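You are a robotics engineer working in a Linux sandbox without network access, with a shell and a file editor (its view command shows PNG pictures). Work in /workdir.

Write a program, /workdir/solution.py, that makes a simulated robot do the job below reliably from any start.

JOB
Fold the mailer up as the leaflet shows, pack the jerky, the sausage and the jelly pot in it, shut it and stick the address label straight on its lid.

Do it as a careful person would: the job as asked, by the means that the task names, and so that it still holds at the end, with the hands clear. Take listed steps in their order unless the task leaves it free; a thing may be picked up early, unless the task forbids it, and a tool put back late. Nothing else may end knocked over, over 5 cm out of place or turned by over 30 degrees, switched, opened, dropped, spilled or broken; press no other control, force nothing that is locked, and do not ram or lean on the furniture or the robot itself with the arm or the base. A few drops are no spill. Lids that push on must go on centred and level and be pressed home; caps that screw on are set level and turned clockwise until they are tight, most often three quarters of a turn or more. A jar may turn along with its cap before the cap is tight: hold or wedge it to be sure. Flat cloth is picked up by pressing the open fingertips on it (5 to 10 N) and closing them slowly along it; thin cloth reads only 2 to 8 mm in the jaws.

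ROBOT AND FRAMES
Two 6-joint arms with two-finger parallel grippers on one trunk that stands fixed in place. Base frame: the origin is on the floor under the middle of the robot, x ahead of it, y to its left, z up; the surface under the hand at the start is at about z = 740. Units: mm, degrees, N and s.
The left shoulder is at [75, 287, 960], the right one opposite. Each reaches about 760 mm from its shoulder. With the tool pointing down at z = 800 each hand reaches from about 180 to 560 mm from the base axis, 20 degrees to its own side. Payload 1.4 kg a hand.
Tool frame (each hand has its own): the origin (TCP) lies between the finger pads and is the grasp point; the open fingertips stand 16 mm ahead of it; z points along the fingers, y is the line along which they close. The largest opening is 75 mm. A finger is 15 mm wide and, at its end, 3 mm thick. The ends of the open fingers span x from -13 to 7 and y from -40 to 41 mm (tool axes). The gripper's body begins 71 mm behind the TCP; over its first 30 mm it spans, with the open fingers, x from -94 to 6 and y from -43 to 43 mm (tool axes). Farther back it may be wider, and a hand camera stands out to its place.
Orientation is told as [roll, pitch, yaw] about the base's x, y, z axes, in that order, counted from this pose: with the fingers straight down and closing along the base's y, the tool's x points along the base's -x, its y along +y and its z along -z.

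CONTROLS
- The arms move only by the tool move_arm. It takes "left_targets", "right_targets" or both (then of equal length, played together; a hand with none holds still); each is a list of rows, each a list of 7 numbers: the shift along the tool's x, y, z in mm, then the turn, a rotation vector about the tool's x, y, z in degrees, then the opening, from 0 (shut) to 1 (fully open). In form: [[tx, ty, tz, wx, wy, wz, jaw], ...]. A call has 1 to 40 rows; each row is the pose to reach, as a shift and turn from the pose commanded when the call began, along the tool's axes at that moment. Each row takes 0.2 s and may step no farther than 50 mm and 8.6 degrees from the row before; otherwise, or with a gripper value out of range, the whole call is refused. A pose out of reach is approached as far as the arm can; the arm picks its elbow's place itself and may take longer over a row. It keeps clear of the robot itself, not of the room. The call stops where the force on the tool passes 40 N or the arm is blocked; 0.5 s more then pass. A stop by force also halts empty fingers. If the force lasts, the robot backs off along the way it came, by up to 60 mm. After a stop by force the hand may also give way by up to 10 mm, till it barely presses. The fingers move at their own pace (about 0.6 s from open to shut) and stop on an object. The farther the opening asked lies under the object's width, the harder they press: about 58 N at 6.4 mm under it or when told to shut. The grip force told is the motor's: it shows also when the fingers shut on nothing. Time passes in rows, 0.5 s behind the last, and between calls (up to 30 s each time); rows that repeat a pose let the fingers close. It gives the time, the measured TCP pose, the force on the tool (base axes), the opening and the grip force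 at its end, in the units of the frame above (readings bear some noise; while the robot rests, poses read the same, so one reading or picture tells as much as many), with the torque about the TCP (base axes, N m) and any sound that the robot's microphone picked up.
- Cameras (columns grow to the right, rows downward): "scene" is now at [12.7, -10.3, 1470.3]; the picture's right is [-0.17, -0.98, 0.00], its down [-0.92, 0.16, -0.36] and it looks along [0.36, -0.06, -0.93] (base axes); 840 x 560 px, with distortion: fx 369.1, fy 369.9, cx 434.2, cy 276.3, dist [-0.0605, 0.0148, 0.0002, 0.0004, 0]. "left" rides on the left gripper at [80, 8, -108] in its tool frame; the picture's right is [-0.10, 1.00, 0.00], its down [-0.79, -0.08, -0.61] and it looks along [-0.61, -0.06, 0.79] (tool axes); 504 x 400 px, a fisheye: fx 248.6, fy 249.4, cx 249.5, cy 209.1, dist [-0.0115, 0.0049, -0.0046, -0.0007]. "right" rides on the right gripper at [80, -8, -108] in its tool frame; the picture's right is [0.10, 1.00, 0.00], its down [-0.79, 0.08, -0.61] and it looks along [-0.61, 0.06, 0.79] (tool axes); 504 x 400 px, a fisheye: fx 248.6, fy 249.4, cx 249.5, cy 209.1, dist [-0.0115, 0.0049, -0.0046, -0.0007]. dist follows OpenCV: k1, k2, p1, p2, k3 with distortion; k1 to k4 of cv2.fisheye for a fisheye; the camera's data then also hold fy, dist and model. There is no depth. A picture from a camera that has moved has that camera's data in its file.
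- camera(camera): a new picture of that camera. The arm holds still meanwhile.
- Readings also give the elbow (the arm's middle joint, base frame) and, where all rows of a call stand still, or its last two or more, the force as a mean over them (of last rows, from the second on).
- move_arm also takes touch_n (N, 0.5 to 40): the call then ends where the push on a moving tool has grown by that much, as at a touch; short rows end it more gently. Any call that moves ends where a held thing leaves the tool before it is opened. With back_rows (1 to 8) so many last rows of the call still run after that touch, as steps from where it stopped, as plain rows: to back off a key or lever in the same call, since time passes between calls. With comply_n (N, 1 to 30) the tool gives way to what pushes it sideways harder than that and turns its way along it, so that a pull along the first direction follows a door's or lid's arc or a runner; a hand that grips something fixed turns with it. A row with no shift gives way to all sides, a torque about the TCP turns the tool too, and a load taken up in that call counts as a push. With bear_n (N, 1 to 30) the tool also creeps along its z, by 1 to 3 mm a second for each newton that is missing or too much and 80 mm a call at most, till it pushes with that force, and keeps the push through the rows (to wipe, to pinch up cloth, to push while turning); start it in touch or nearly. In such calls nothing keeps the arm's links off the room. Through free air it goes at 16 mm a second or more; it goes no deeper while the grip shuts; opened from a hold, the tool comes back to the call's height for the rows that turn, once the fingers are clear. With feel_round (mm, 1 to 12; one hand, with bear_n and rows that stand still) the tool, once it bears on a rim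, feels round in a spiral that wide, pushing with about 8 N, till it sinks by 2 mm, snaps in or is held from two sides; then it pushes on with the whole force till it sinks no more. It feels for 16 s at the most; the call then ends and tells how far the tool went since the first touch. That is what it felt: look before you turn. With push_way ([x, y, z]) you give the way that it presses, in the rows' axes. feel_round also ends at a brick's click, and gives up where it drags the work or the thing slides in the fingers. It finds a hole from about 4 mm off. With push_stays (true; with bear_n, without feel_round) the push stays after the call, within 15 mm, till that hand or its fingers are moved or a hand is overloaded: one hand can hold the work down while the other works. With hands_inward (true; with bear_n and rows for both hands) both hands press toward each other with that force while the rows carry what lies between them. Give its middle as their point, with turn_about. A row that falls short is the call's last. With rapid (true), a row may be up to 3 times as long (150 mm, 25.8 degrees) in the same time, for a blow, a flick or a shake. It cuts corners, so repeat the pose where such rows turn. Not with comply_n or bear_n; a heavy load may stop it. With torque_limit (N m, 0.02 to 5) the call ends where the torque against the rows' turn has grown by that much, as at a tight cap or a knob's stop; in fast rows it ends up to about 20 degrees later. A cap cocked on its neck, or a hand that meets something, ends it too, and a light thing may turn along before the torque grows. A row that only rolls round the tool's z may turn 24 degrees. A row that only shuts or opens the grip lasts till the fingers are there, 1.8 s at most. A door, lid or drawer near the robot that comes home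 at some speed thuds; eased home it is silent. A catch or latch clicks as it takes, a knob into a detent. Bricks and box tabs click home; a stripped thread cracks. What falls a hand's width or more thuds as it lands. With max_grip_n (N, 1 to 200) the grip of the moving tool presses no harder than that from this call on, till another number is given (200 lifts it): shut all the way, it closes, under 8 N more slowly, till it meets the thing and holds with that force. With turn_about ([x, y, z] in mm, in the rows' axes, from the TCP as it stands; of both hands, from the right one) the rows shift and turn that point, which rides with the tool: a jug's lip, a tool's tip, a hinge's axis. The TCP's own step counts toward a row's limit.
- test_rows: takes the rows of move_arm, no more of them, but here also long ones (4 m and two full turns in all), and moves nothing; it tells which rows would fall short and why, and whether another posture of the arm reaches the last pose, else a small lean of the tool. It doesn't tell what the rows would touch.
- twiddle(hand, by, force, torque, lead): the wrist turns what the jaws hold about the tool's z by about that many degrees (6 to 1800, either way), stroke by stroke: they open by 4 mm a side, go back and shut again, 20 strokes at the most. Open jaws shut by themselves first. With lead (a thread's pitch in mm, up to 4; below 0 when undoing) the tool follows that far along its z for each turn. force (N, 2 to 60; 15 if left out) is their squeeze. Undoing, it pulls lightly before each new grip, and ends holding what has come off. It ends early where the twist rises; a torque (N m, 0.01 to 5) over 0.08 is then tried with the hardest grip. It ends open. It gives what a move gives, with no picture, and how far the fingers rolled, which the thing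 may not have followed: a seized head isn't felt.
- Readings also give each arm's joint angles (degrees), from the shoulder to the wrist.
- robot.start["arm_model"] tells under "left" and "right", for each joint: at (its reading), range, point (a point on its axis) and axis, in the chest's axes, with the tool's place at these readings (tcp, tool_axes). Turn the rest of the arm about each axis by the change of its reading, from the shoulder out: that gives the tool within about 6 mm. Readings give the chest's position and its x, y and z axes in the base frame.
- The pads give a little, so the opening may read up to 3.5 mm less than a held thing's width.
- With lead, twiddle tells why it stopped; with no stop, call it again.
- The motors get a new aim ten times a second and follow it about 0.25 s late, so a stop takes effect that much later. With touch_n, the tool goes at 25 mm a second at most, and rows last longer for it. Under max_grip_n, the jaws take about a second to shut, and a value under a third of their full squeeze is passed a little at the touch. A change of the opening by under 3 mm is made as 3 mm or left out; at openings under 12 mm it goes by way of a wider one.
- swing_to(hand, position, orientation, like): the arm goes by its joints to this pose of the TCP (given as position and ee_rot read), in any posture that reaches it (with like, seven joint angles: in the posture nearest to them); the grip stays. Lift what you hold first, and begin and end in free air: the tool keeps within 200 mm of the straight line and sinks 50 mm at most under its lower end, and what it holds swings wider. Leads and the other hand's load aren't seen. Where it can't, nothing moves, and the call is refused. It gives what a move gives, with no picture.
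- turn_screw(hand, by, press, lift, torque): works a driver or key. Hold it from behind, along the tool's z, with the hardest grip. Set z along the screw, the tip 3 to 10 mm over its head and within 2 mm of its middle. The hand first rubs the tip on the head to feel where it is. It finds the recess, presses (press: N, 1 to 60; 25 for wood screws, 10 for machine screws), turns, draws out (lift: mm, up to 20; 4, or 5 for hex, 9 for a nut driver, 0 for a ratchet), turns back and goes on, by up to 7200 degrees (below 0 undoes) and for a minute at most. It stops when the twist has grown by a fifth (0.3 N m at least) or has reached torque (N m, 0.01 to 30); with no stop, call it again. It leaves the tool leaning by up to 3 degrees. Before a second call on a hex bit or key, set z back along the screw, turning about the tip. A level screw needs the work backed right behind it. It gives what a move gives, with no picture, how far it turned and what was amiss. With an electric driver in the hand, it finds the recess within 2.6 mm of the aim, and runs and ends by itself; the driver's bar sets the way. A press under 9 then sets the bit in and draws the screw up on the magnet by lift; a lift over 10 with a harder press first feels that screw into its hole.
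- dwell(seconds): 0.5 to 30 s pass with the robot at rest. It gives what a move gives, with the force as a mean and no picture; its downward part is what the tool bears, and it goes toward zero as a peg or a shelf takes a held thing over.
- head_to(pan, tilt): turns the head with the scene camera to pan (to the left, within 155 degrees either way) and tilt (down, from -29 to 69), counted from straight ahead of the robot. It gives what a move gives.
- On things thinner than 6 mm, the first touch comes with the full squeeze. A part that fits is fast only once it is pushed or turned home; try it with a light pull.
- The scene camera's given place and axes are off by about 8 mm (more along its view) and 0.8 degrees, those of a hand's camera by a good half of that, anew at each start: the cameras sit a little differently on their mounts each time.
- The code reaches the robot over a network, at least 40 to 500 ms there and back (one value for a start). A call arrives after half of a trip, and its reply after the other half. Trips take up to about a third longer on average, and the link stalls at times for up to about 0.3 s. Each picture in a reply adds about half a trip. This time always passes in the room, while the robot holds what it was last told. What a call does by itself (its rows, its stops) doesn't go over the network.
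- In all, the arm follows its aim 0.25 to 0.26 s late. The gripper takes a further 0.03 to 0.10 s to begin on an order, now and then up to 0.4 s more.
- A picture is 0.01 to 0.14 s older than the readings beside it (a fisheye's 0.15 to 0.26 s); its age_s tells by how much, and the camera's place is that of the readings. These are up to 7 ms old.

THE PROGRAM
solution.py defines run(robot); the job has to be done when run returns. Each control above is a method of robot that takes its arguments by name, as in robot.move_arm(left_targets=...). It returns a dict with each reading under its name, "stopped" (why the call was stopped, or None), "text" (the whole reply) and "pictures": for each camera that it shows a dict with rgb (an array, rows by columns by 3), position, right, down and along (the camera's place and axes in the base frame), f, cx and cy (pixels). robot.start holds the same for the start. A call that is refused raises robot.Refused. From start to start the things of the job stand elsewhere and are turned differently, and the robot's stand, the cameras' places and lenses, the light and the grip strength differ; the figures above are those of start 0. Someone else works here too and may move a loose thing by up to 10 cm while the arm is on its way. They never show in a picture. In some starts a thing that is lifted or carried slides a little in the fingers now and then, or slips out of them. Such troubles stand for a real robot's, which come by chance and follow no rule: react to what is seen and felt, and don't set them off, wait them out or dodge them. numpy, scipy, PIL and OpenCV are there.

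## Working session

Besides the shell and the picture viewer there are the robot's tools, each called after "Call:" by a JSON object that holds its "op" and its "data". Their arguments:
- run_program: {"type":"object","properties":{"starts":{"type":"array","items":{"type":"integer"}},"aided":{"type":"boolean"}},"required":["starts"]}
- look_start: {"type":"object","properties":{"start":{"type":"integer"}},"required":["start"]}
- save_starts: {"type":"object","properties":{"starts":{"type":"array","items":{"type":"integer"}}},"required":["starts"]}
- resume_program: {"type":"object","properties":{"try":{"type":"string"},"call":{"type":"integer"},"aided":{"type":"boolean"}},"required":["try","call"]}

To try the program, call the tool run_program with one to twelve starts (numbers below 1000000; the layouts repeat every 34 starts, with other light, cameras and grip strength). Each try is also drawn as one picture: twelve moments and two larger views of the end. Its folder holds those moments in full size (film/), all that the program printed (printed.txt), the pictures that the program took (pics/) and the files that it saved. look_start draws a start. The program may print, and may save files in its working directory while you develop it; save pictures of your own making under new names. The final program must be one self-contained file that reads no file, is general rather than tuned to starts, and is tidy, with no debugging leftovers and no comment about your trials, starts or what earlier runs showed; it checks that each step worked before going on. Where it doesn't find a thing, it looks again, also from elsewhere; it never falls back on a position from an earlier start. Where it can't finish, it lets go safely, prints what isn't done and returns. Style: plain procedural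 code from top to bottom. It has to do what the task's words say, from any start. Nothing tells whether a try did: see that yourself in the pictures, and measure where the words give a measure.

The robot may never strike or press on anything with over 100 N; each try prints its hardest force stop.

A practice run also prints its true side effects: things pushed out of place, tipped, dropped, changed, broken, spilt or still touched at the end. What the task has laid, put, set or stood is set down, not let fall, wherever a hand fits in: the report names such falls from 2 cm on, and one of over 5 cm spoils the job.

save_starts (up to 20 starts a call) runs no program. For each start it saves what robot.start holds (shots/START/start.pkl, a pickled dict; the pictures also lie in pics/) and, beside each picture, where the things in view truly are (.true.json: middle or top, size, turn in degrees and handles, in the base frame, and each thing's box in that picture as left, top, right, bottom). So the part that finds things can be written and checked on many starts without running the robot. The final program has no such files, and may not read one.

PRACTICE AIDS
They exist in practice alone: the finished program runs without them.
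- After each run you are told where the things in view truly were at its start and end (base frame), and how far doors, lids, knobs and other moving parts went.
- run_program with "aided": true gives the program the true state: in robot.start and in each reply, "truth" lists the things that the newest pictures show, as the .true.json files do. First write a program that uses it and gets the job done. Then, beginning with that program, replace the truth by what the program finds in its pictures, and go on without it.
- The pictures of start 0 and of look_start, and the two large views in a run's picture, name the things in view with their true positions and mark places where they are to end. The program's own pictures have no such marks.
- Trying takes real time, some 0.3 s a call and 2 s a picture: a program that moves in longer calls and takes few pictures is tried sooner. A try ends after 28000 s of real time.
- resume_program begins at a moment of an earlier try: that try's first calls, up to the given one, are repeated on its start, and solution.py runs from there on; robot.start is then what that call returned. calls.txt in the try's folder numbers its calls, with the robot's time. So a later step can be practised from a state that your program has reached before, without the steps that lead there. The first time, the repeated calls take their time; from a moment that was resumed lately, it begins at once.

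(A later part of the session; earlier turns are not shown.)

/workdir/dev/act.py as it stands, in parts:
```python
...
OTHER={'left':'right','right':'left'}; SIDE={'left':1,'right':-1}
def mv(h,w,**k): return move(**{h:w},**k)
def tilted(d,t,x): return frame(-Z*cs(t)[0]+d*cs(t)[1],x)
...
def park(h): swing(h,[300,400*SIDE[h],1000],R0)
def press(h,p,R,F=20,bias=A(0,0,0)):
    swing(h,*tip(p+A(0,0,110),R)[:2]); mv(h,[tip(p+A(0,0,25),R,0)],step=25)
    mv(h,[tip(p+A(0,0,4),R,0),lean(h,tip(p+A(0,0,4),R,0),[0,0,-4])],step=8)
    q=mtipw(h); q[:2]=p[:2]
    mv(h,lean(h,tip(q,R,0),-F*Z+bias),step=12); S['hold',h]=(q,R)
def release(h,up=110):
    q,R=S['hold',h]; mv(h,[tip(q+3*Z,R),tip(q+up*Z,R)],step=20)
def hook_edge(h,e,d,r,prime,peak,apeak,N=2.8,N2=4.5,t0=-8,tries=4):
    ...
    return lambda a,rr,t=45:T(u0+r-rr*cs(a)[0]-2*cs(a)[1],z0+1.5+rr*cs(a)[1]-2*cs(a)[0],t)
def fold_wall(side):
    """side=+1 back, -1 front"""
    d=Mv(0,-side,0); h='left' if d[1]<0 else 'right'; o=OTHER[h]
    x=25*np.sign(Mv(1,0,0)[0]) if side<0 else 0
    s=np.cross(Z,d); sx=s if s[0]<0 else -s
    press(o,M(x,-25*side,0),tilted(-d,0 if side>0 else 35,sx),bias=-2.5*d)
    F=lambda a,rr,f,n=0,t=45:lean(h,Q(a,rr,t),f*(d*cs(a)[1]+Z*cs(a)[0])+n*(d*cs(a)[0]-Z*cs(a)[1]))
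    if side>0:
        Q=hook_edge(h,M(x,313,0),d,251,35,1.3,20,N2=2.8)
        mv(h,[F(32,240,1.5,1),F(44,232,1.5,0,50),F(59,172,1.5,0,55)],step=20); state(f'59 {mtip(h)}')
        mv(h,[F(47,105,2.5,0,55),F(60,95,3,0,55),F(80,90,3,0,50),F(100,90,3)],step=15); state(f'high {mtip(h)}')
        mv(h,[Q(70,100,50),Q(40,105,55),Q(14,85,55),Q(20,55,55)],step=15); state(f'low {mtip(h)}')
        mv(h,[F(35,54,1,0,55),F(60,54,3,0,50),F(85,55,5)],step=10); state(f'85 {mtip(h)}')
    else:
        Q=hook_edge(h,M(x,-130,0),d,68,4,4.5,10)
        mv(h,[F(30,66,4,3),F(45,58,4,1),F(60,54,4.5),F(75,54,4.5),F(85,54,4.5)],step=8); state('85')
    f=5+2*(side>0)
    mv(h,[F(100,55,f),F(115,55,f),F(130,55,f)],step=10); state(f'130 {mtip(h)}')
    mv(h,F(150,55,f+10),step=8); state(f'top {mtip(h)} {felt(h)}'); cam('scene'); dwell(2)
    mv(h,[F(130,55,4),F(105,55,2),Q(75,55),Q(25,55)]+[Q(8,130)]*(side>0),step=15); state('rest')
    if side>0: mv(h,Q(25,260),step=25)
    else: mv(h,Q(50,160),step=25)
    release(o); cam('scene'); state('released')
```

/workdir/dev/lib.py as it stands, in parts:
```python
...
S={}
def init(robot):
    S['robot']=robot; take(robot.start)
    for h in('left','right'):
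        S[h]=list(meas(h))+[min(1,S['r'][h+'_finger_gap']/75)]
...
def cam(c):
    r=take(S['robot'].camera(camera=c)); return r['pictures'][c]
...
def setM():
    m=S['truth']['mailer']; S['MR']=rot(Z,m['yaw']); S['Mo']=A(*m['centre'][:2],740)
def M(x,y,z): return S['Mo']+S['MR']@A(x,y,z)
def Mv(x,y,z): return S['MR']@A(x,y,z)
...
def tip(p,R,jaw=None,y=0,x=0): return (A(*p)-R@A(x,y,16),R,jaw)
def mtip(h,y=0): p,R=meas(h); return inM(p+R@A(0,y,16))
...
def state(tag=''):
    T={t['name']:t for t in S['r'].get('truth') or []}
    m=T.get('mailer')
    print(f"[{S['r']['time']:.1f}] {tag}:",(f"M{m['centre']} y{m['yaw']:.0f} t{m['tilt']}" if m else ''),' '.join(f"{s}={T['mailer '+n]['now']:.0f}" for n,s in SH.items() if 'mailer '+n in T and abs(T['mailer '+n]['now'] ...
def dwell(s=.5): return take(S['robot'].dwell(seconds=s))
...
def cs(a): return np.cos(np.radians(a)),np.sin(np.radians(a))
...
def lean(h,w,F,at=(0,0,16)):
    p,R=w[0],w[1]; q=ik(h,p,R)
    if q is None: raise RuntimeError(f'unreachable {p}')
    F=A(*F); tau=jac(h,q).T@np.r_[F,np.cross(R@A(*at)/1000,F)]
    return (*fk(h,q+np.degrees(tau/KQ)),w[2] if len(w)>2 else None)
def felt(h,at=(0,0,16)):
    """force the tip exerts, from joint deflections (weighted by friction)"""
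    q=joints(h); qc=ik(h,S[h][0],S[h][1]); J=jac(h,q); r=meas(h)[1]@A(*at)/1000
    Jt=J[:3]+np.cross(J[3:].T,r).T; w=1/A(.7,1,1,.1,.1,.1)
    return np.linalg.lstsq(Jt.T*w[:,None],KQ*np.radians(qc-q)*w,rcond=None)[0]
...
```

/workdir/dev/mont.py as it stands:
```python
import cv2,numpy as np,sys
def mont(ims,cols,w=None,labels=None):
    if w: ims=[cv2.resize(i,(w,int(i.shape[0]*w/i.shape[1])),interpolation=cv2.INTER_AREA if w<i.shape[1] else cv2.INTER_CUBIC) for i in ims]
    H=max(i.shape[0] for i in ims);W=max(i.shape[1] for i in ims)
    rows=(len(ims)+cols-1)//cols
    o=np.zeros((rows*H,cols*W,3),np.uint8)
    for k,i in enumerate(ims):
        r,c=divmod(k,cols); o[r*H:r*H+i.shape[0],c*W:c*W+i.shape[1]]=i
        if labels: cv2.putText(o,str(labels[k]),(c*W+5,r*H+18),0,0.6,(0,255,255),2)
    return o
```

View /workdir/dev/a.png

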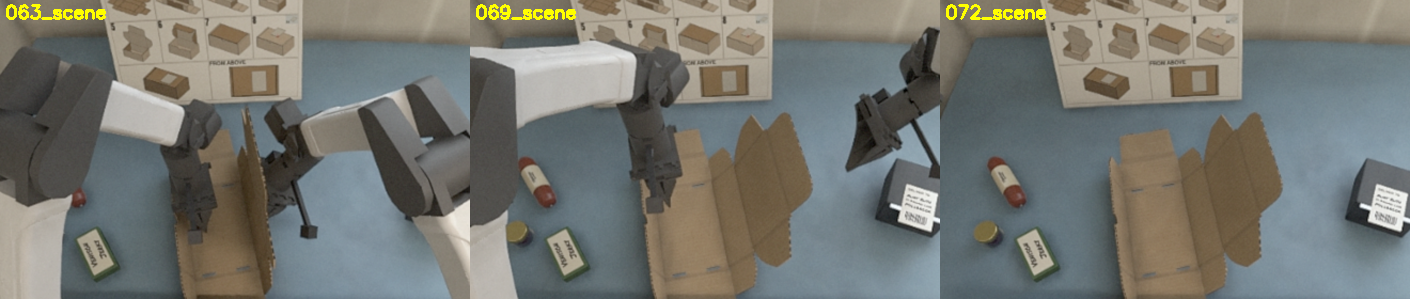

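```bash
cd /workdir; python3 - <<'E'
s=open('dev/act.py').read()
i=s.index('def fold_wall')
s=s[:i]+'''def fold_wall(side):
    """side=+1 back, -1 front"""
    d=Mv(0,-side,0); h='left' if d[1]<0 else 'right'; o=OTHER[h]
    x=25*np.sign(Mv(1,0,0)[0]) if side<0 else 0
    s=np.cross(Z,d); sx=s if s[0]<0 else -s
    press(o,M(x,-20 if side>0 else 16,0),tilted(-d,50 if side>0 else 18,sx),bias=-2.5*d)
    F=lambda a,rr,f,n=0,t=45:lean(h,Q(a,rr,t),f*(d*cs(a)[1]+Z*cs(a)[0])+n*(d*cs(a)[0]-Z*cs(a)[1]))
    if side>0:
        Q=hook_edge(h,M(x,313,0),d,251,35,1.3,20,N2=2.8)
        mv(h,[F(32,240,1.5,1),F(44,232,1.5,0,50),F(57,172,1.5,0,55)],step=20); state(f'57 {mtip(h)}')
        mv(h,[Q(35,120,55),Q(8,100,55),Q(4,92,55)],step=15); state(f'low {mtip(h)}')
        mv(h,[F(7,60,1,1,55),F(20,55,4,0,55)],step=8); state(f'under {mtip(h)}')
        mv(h,[F(35,55,5,0,55),F(60,55,5,0,55),F(85,55,5,0,55)],step=10); state(f'85 {mtip(h)}')
    else:
        Q=hook_edge(h,M(x,-130,0),d,68,4,4.5,10)
        mv(h,[F(30,66,4,3),F(45,58,4,1),F(60,54,4.5),F(75,54,4.5),F(85,54,4.5)],step=8); state('85')
    f=5+1*(side>0); t=45+5*(side>0)
    mv(h,[F(100,55,f,0,t),F(115,55,f,0,t),F(130,55,f+1,0,t)],step=10); state(f'130 {mtip(h)}')
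    mv(h,F(150,55,f+10,0,t),step=8); state(f'top {mtip(h)} {felt(h)}'); cam('scene')
    if side>0:
        q=S['hold',o][0]; G=lambda t:lean(o,tip(q,tilted(-d,t,sx),0),-20*Z-2.5*d)
        mv(o,[G(t) for t in(42,34,26,19,12)]); state(f'lidback {mtip(h)} {mtip(o)}'); cam('scene'); dwell(1)
        mv(o,[G(t) for t in(19,26,34)]); S['hold',o]=(q,tilted(-d,34,sx))
    else: dwell(2)
    mv(h,[F(130,55,4,0,t),F(105,55,2,0,t),Q(75,55,t),Q(25,55,55)]+[Q(8,130,55)]*(side>0),step=15); state('rest')
    if side>0: mv(h,Q(25,270,50),step=25)
    else: mv(h,Q(50,160),step=25)
    release(o); cam('scene'); state('released')
'''
open('dev/act.py','w').write(s)
E
cat > solution.py <<'E'
import sys; sys.path.insert(0,'/workdir/dev')
from act import *
def run(robot):
    init(robot); S['tolerant']=1
    park('left');park('right')
    cam('scene'); setM()
    fold_wall(1); park('left');park('right'); cam('scene'); setM(); state()
    fold_wall(-1); park('left');park('right'); cam('scene'); setM(); state()
E
```

```text
(no output)
```

Call:
{"op": "run_program", "data": {"starts": [4], "aided": true}}

```text
start 4: the program ran to its end; ended at 138 s after 72 calls; force stops 0; side effects: none; picture: runs/032_start4/film.png
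truly, at the start (base frame, mm): mailer middle [367.0, 103.0, 741.0], turned -165.0 degrees; jerky middle [301.0, 339.0, 750.0], turned 35.0 degrees; mailer inside top [368.0, 99.0, 743.0], turned -165.0 degrees; sausage middle [457.0, 437.0, 758.0], turned 39.0 degrees; jelly pot middle [333.0, 439.0, 759.0], turned 72.0 degrees; address label middle [386.0, -324.0, 815.0], turned -109.0 degrees; label feeder middle [425.0, -337.0, 777.0], turned -109.0 degrees; mailer front wall middle [343.0, 195.0, 741.0], turned to 0.0 degrees (shut 90.0, open 0.0); mailer left front ear middle [465.0, 226.0, 741.0], turned to -0.0 degrees (shut 90.0, open 0.0); mailer right front ear middle [223.0, 163.0, 741.0], turned to -0.0 degrees (shut 90.0, open 0.0); mailer tuck flap middle [438.0, -169.0, 741.0], turned to -0.0 degrees (shut 90.0, open 0.0); mailer right lid wing middle [304.0, -111.0, 741.0], turned to 0.0 degrees (shut 90.0, open 0.0); mailer left outer wall middle [499.0, 137.0, 741.0], turned to 0.0 degrees (shut 90.0, open 0.0); mailer right outer wall middle [236.0, 69.0, 741.0], turned to -0.0 degrees (shut 90.0, open 0.0); mailer left wall top middle [535.0, 146.0, 741.0], turned to 0.0 degrees (shut 90.0, open 0.0); mailer right wall top middle [200.0, 59.0, 741.0], turned to -0.0 degrees (shut 90.0, open 0.0)
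truly, at the end (base frame, mm): mailer middle [343.0, 148.0, 741.0], turned -162.0 degrees; jerky middle [301.0, 339.0, 750.0], turned 35.0 degrees; mailer inside top [344.0, 144.0, 743.0], turned -162.0 degrees; sausage middle [457.0, 437.0, 758.0], turned 39.0 degrees; jelly pot middle [333.0, 439.0, 759.0], turned 72.0 degrees; address label middle [386.0, -324.0, 815.0], turned -109.0 degrees; label feeder middle [425.0, -337.0, 777.0], turned -109.0 degrees; mailer front wall middle [314.0, 239.0, 742.0], turned to 0.2 degrees (shut 90.0, open 0.0); mailer left front ear middle [433.0, 276.0, 742.0], turned to 1.0 degrees (shut 90.0, open 0.0); mailer tuck flap middle [365.0, 80.0, 961.0], turned to -0.2 degrees (shut 90.0, open 0.0); mailer right front ear middle [195.0, 200.0, 742.0], turned to 0.0 degrees (shut 90.0, open 0.0); mailer lid middle [364.0, 81.0, 870.0], turned to 4.6 degrees (shut 90.0, open 0.0); mailer left lid wing middle [474.0, 116.0, 871.0], turned to -0.3 degrees (shut 90.0, open 0.0); mailer left outer wall middle [472.0, 189.0, 742.0], turned to 0.0 degrees (shut 90.0, open 0.0); mailer right lid wing middle [254.0, 46.0, 871.0], turned to 0.0 degrees (shut 90.0, open 0.0); mailer left wall top middle [508.0, 201.0, 742.0], turned to 0.0 degrees (shut 90.0, open 0.0)
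truly, parts that move: mailer front wall turns from 90 (shut) to 0 (open) degrees: 0 at the start, 0 to 0.2 on the way, 0.2 at the end; mailer left front ear turns from 90 (shut) to 0 (open) degrees: -0 at the start, -0 to 1.1 on the way, 1 at the end; mailer right front ear turns from 90 (shut) to 0 (open) degrees: -0 at the start, -0 to -0 on the way, 0 at the end; mailer tuck flap turns from 90 (shut) to 0 (open) degrees: -0 at the start, -1.4 to 3.4 on the way, -0.2 at the end; mailer right lid wing turns from 90 (shut) to 0 (open) degrees: 0 at the start, 0 to 0 on the way, 0 at the end; mailer left outer wall turns from 90 (shut) to 0 (open) degrees: 0 at the start, 0 to 0.5 on the way, 0 at the end; mailer right outer wall turns from 90 (shut) to 0 (open) degrees: -0 at the start, -0 to 0.2 on the way, 0 at the end; mailer left wall top turns from 90 (shut) to 0 (open) degrees: 0 at the start, 0 to 0 on the way, 0 at the end
0] y-165 t0 B=31 lid=38 tf=1
[34.7] low [ -1.9 156.6   7. ]: M[368.0, 103.0, 741.0] y-165 t0 B=12 lid=36 tf=1
[37.1] under [  0.4 115.   20.6]: M[368.0, 103.0, 741.0] y-165 t0 B=26 lid=36
[39.6] 85 [ 0.7 67.5 53.1]: M[368.0, 103.0, 741.0] y-165 t0 B=85 lid=32
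   * the left forearm leant on something, up to 9 N 
[41.4] 130 [ 4.2 32.2 48.5]: M[368.0, 103.0, 741.0] y-165 t0 B=122 lid=29 tf=1
   * the left forearm leant on something, up to 15 N 
[43.6] top [ 4.5 16.9 31.9] [ -1.6   8.7 -14.5]: M[368.0, 103.0, 741.0] y-165 t0 B=144 lbe=-19 rbe=-19 lid=-2 tf=-1
   * the left forearm leant on something, up to 9 N 
[45.4] lidback [ 4.3 16.1 30.3] [ -0.2 -26.1  -1.5]: M[368.0, 103.0, 741.0] y-165 t0 B=146 lbe=-26 rbe=-26 lid=-47
[53.2] rest: M[368.0, 103.0, 741.0] y-165 t0 B=81 lbe=-12 rbe=-12 lid=-8
[57.9] released: M[368.0, 102.0, 741.0] y-165 t0 B=81 rbe=-12 lid=-8 tf=-1
[60.7] : M[368.0, 102.0, 741.0] y-165 t0 lid=-8 tf=-1
u0,z0 [26.3  1.2] {'left front ear': 1.1, 'left outer wall': 0.3, 'left lid wing': 0.9}
[82.9] 8 [46.1 32.9]: M[338.0, 147.0, 741.0] y-162 t0 B=93 lfe=1 lbe=-12 rbe=-12 lid=-3 lw=1
[84.1] 20 r=62 a=45 f=[ 0.1 -0. ]: M[338.0, 147.0, 741.0] y-162 t0 B=93 lfe=1 lbe=-12 rbe=-12 lid=-3 lw=1
u0,z0 [40.7  1.2] {'left front ear': 1.1, 'left lid wing': 0.9}
[92.8] 8 [60.5 34.3]: M[339.0, 146.0, 741.0] y-162 t0 B=94 lfe=1 lbe=-12 rbe=-12 lid=-3 lw=1
[94.1] 20 r=62 a=44 f=[ 0.4 -0.1]: M[339.0, 146.0, 741.0] y-162 t0 B=94 lfe=1 lbe=-12 rbe=-12 lid=-3 lw=1
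u0,z0 [52.4  1.2] {'left front ear': 1.1, 'left lid wing': 0.9}
[103.0] 8 [74.2 34.1]: M[339.0, 145.0, 741.0] y-162 t0 B=94 lfe=1 lbe=-12 rbe=-12 lid=-3 lw=1
[104.2] 20 r=62 a=45 f=[-0.5  0.5]: M[339.0, 145.0, 741.0] y-161 t0 B=94 lfe=1 lbe=-12 rbe=-12 lid=-3 lw=1
u0,z0 [57.3  1.2] {'left front ear': 1.1}
[112.8] 8 [78.4 34.3]: M[338.0, 147.0, 741.0] y-161 t0 B=93 lfe=1 lbe=-12 rbe=-12 lid=-8 lw=-1
[114.0] 20 r=63 a=45 f=[ 0.4 -0.1]: M[338.0, 147.0, 741.0] y-161 t0 B=93 lfe=1 lbe=-12 rbe=-12 lid=-8 lw=-1
[120.6] 85: M[338.0, 148.0, 741.0] y-161 t0 B=93 lbe=-12 rbe=-12 lid=-8 lw=-1
[122.5] 130 [-21.   17.1  32.8]: M[341.0, 144.0, 741.0] y-163 t0 B=90 lbe=-12 rbe=-12 lid=20 lw=-1
[124.3] top [-17.1  17.7  -0.6] [ 1.4 -7.2 -6.1]: M[341.0, 144.0, 741.0] y-163 t0 B=93 lfe=1 lbe=-12 rbe=-12 lid=8
[130.2] rest: M[343.0, 145.0, 741.0] y-163 t0 B=93 lfe=1 lbe=-12 rbe=-12 lid=6
[134.7] released: M[343.0, 148.0, 741.0] y-162 t0 B=88 lfe=1 lbe=-12 rbe=-12 lid=5
[137.8] : M[343.0, 148.0, 741.0] y-162 t0 lfe=1 lid=5
```

```bash
cd /workdir; python3 dev/v.py -c scene -n 6 -w 470 -k 3 --crop 180,60,620,340
```

```text
/workdir/runs/032_start4 000s 003s 030s 032s 039s 042s 081s 087s 090s
```

View /workdir/dev/a.png

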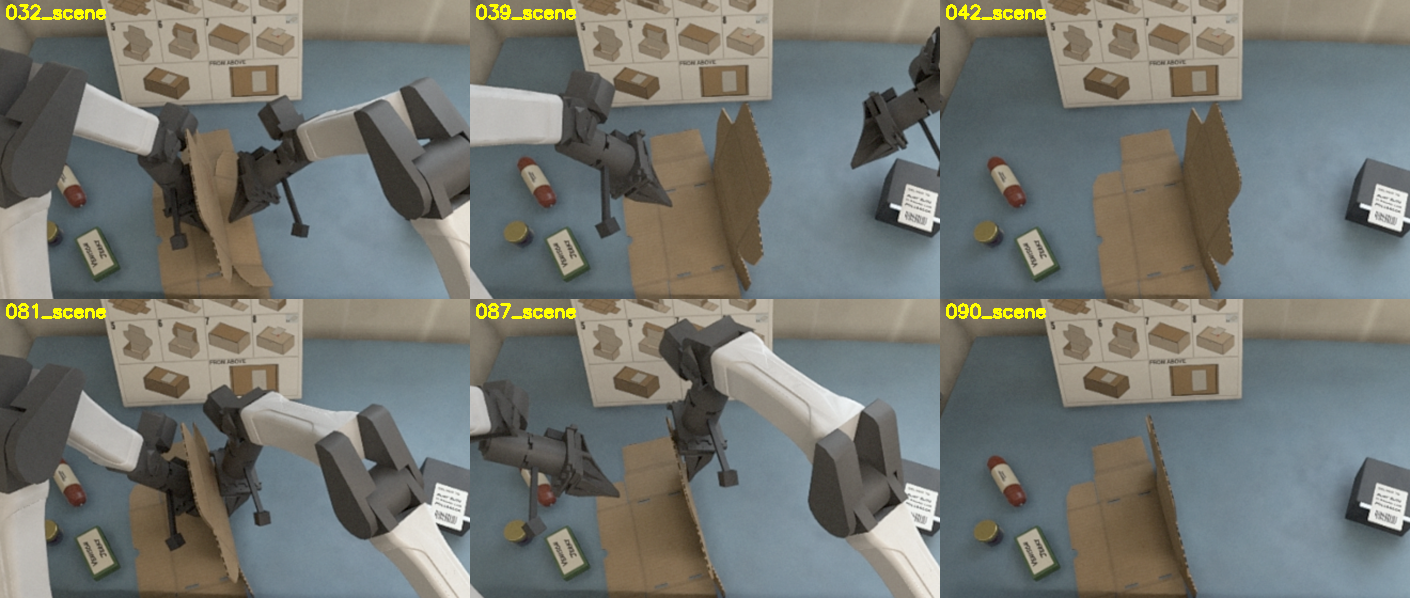

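```bash
cd /workdir; cat dev/lib.py
```

```text
import numpy as np, cv2, time, pickle, json
from scipy.spatial.transform import Rotation as Rot, Slerp
np.set_printoptions(precision=1,suppress=True,linewidth=200)
R0=np.diag([-1.,1,-1])
def A(*x): return np.array(x,float)
def unit(v): v=np.asarray(v,float); return v/np.linalg.norm(v)
def rpy2R(r): return Rot.from_euler('xyz',r,degrees=True).as_matrix()@R0
def R2rpy(R): return Rot.from_matrix(R@R0).as_euler('xyz',degrees=True)
def rot(axis,deg): return Rot.from_rotvec(unit(axis)*np.radians(deg)).as_matrix()
X,Y,Z=np.eye(3)
def frame(z,x):
    z=unit(z); x=unit(np.asarray(x,float)-z*np.dot(x,z)); return np.column_stack([x,np.cross(z,x),z])
LIM=A([-148,173],[-88,118],[2,175],[-88,88],[2,178],[-118,118])
def chain(hand,q):
    s=1 if hand=='left' else -1
    R=rot(Z,-s*q[0]); o=A(60,300*s,960); sh=o+R@A(20,0,0)
    R=R@rot(Y,q[1]); el=sh+R@A(0,0,264)
    R=R@rot(Y,q[2]-90); w=el+R@A(245,0,60)
    R=R@rot(Y,q[3]-90); c=w+R@A(0,0,-74)
    R=R@rot(X,s*(q[4]-90))@rot(Z,s*q[5]); p=c+R@A(-44,0,-166.3)
    return sh,el,w,c,p,R@R0
def fk(hand,q): return chain(hand,q)[4:]
def ik(hand,p,R):
    s=1 if hand=='left' else -1
    c=p-R@A(44,0,166.3); d=c-A(60,300*s,960); az=np.degrees(np.arctan2(d[1],d[0]))
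    M=rot(Z,-az)@R@R0
    b=np.degrees(np.arcsin(np.clip(-M[1,2],-1,1))); a=np.degrees(np.arctan2(M[0,2],M[2,2])); g=np.degrees(np.arctan2(M[1,0],M[1,1]))
    w=A(np.hypot(d[0],d[1])-20,0,d[2])+rot(Y,a)@A(0,0,74)
    L=np.linalg.norm(w); l2=np.hypot(245,60)
    cs=(L*L-264**2-l2*l2)/(2*264*l2)
    if abs(cs)>1: return None
    bend=np.arccos(cs); q2=np.degrees(np.arctan2(w[0],w[2])-np.arctan2(l2*np.sin(bend),264+l2*np.cos(bend)))
    q3=np.degrees(bend)+np.degrees(np.arctan2(60,245))
    return A(-s*az,q2,q3,(a-q2-q3+180+180)%360-180,90+s*b,s*g)
def margin(hand,p,R):
    q=ik(hand,p,R)
    if q is None: return -99
    m=np.minimum(q-LIM[:,0],LIM[:,1]-q); return min(m.min(),q[2]-14)
S={}
def init(robot):
    S['robot']=robot; take(robot.start)
    for h in('left','right'):
        S[h]=list(meas(h))+[min(1,S['r'][h+'_finger_gap']/75)]
def take(r):
    if 'left_position' in r: S['r']=r
    if r.get('truth'):
        S.setdefault('truth',{}).update({t['name']:t for t in r['truth']})
    return r
def meas(h): return A(*S['r'][h+'_position']),rpy2R(S['r'][h+'_ee_rot'])
def joints(h): return np.delete(S['r'][h+'_joint angles'],2)
def force(h): return A(*S['r'][h+'_wrist_force'])
def rep(tag='',hs=('left','right')):
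    r=S['r']; print(f"[{r['time']:.1f}] {tag}",*[f"{h[0]}: p{meas(h)[0]} e{meas(h)[0]-S[h][0]} F{force(h)} g{r[h+'_finger_gap']}/{r[h+'_gripper_force']}" for h in hs], r['stopped'] or '', r.get('sound',''))
def swing(h,p,R):
    q=ik(h,A(*p),R)
    r=take(S['robot'].swing_to(hand=h,position=[float(x) for x in p],orientation=[float(x) for x in R2rpy(R)],**({} if q is None else {'like':[float(x) for x in np.insert(q,2,0)]})))
    S[h][0],S[h][1]=A(*p),R
    if r['stopped']: print('swing stopped',r['stopped']); S[h][0],S[h][1]=meas(h)
    return r
def move(left=None,right=None,step=30,turn=8,**kw):
    """each: list of (p,R,jaw) with None = keep"""
    W={h:w for h,w in(('left',left),('right',right)) if w is not None}
    for h in W:
        if isinstance(W[h],tuple): W[h]=[W[h]]
    n=max(len(w) for w in W.values()); rows={h:[] for h in W}; cur={h:list(S[h]) for h in W}
    for i in range(n):
        nxt={}
        for h in W:
            w=W[h][i] if i<len(W[h]) else ()
            w=list(w)+[None]*(3-len(w)); nxt[h]=[c if x is None else x for c,x in zip(cur[h],w)]; nxt[h][0]=A(*nxt[h][0])
        rv={h:Rot.from_matrix(cur[h][1].T@nxt[h][1]).as_rotvec() for h in W}
        k=max(max(1,int(np.ceil(np.linalg.norm(nxt[h][0]-cur[h][0])/step-1e-6)),int(np.ceil(np.degrees(np.linalg.norm(rv[h]))/turn-1e-6))) for h in W)
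        for h in W:
            for j in range(1,k+1):
                f=j/k; rows[h].append((cur[h][0]*(1-f)+nxt[h][0]*f,cur[h][1]@Rot.from_rotvec(rv[h]*f).as_matrix(),cur[h][2]*(1-f)+nxt[h][2]*f))
        cur=nxt
    N=len(next(iter(rows.values())))
    for a in range(0,N,40):
        args={}
        for h in W:
            p0,Rc,_=S[h]
            args[h+'_targets']=[[*map(float,Rc.T@(p-p0)),*map(float,Rot.from_matrix(Rc.T@R).as_rotvec(degrees=True)),float(np.clip(j,0,1))] for p,R,j in rows[h][a:a+40]]
        r=take(S['robot'].move_arm(**args,**kw))
        for h in W: S[h]=list(rows[h][a:a+40][-1])
        extra=[k for k in r if not any(k.endswith(e) for e in('_position','_ee_rot','_wrist_force','_moment','_finger_gap','_gripper_force','mean force','joint angles','_elbow',"z of")) and k not in('stops so far','stopped','text','time','truth','pictures','chest position','chest axes','head pan, tilt')]
        for k in extra: print('   *',k,r[k])
        if r['stopped'] or any('out of reach' in k for k in r):
            print('   stopped:',r['stopped'])
            if not r['stopped'] and not S.get('tolerant'): raise RuntimeError('short')
            for h in W: S[h][0],S[h][1]=meas(h)
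            break
    return r
def cam(c):
    r=take(S['robot'].camera(camera=c)); return r['pictures'][c]
def camR(c): return np.array([c['right'],c['down'],c['along']],float)
def Kof(c): return np.array([[c['f'],0,c['cx']],[0,c['fy'],c['cy']],[0,0,1.]])
def project(c,P):
    P=np.asarray(P,float); Q=(P.reshape(-1,3)-c['position'])@camR(c).T; d=c['dist']
    if c['model']=='fisheye':
        r=np.hypot(Q[:,0],Q[:,1])+1e-9; t=np.arctan2(r,Q[:,2]); t2=t*t
        k=t*(1+t2*(d[0]+t2*(d[1]+t2*(d[2]+t2*d[3]))))/r; x,y=Q[:,0]*k,Q[:,1]*k
    else:
        a,b=Q[:,0]/Q[:,2],Q[:,1]/Q[:,2]; r2=a*a+b*b; k=1+r2*(d[0]+r2*(d[1]+r2*d[4]))
        x=a*k+2*d[2]*a*b+d[3]*(r2+2*a*a); y=b*k+d[2]*(r2+2*b*b)+2*d[3]*a*b
    return np.stack([c['f']*x+c['cx'],c['fy']*y+c['cy']],-1).reshape(P.shape[:-1]+(2,))
def rays(c,uv):
    uv=np.asarray(uv,float).reshape(-1,1,2)
    if c['model']=='fisheye':
        x=(uv[:,0]-[c['cx'],c['cy']])/[c['f'],c['fy']]; td=np.hypot(*x.T)+1e-9; t=td.copy(); d=c['dist']
        for _ in range(8): t2=t*t; t=td/(1+t2*(d[0]+t2*(d[1]+t2*(d[2]+t2*d[3]))))
        v=np.column_stack([x*(np.sin(t)/td)[:,None],np.cos(t)])
    else:
        n=cv2.undistortPoints(uv,Kof(c),np.array(c['dist'],float))[:,0]; v=np.column_stack([n,np.ones(len(n))]); v/=np.linalg.norm(v,axis=1)[:,None]
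    return v@camR(c)
def onplane(c,uv,z):
    v=rays(c,uv); return np.array(c['position'])+v*((z-c['position'][2])/v[:,2])[:,None]
def load(path):
    c=json.load(open(path.replace('.png','.json'))); c={k:(np.array(v) if isinstance(v,list) else v) for k,v in c.items()}
    c['rgb']=cv2.imread(path)[:,:,::-1].copy(); return c
def warp(c,o,ex,ey,w,h,s=1):
    u,v=np.meshgrid(np.arange(int(w*s))/s,np.arange(int(h*s))/s)
    uv=project(c,A(*o)+u[...,None]*A(*ex)+v[...,None]*A(*ey)).astype(np.float32)
    return cv2.remap(c['rgb'],uv[...,0],uv[...,1],cv2.INTER_CUBIC)
def lookpose(hand,eye,target,xdir):
    """tool pose that puts the hand camera at eye, looking at target"""
    s=1 if hand=='left' else -1
    C=frame(A(-.61,-.06*s,.79),A(-.1*s,1,0)); al=unit(A(*target)-A(*eye)); dn=unit(A(*xdir)-al*np.dot(xdir,al))
    R=frame(al,np.cross(dn,al))@C.T
    return A(*eye)-R@A(80,8*s,-108),R
def setM():
    m=S['truth']['mailer']; S['MR']=rot(Z,m['yaw']); S['Mo']=A(*m['centre'][:2],740)
def M(x,y,z): return S['Mo']+S['MR']@A(x,y,z)
def Mv(x,y,z): return S['MR']@A(x,y,z)
def inM(p): return S['MR'].T@(A(*p)-S['Mo'])
def tip(p,R,jaw=None,y=0,x=0): return (A(*p)-R@A(x,y,16),R,jaw)
def mtip(h,y=0): p,R=meas(h); return inM(p+R@A(0,y,16))
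SH={'front wall':'F','back wall':'B','left front ear':'lfe','right front ear':'rfe','left back ear':'lbe','right back ear':'rbe','left outer wall':'Lo','left wall top':'Lt','left inner wall':'Li','right outer wall':'Ro','right wall top':'Rt','right inner wall':'Ri','lid':'lid','left lid wing':'lw','right lid wing':'rw','tuck flap':'tf'}
def state(tag=''):
    T={t['name']:t for t in S['r'].get('truth') or []}
    m=T.get('mailer')
    print(f"[{S['r']['time']:.1f}] {tag}:",(f"M{m['centre']} y{m['yaw']:.0f} t{m['tilt']}" if m else ''),' '.join(f"{s}={T['mailer '+n]['now']:.0f}" for n,s in SH.items() if 'mailer '+n in T and abs(T['mailer '+n]['now'])>.6))
def dwell(s=.5): return take(S['robot'].dwell(seconds=s))
def ang(n):
    for t in S['r'].get('truth') or []:
        if t['name']=='mailer '+n: return t['now']
def cs(a): return np.cos(np.radians(a)),np.sin(np.radians(a))
def jac(h,q):
    p,R=fk(h,q); J=np.zeros((6,6))
    for i in range(6):
        d=np.zeros(6);d[i]=.01;p2,R2=fk(h,q+d)
        J[:3,i]=(p2-p)/1000/np.radians(.01); J[3:,i]=Rot.from_matrix(R2@R.T).as_rotvec()/np.radians(.01)
    return J
def jrep(h):
    q=joints(h); qc=ik(h,S[h][0],S[h][1]); w=np.r_[force(h),S['r'][h+'_moment']]
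    with open('jlog.txt','a') as f: print(h,*qc,*q,*w,file=f)
    return qc-q,jac(h,q).T@w
KQ=A(80,80,80,10,10,10)
def lean(h,w,F,at=(0,0,16)):
    p,R=w[0],w[1]; q=ik(h,p,R)
    if q is None: raise RuntimeError(f'unreachable {p}')
    F=A(*F); tau=jac(h,q).T@np.r_[F,np.cross(R@A(*at)/1000,F)]
    return (*fk(h,q+np.degrees(tau/KQ)),w[2] if len(w)>2 else None)
def felt(h,at=(0,0,16)):
    """force the tip exerts, from joint deflections (weighted by friction)"""
    q=joints(h); qc=ik(h,S[h][0],S[h][1]); J=jac(h,q); r=meas(h)[1]@A(*at)/1000
    Jt=J[:3]+np.cross(J[3:].T,r).T; w=1/A(.7,1,1,.1,.1,.1)
    return np.linalg.lstsq(Jt.T*w[:,None],KQ*np.radians(qc-q)*w,rcond=None)[0]
def hold(h,p,R,F=20):
    swing(h,*tip(p+A(0,0,60),R)[:2]); move(**{h:[tip(p+A(0,0,20),R,0),tip(p+A(0,0,4),R,0),lean(h,tip(p+A(0,0,4),R,0),[0,0,-F])]},step=12)
def best(h,cands,pts):
    return max(cands,key=lambda R:min(margin(h,*tip(p,R)[:2]) for p in pts))
```

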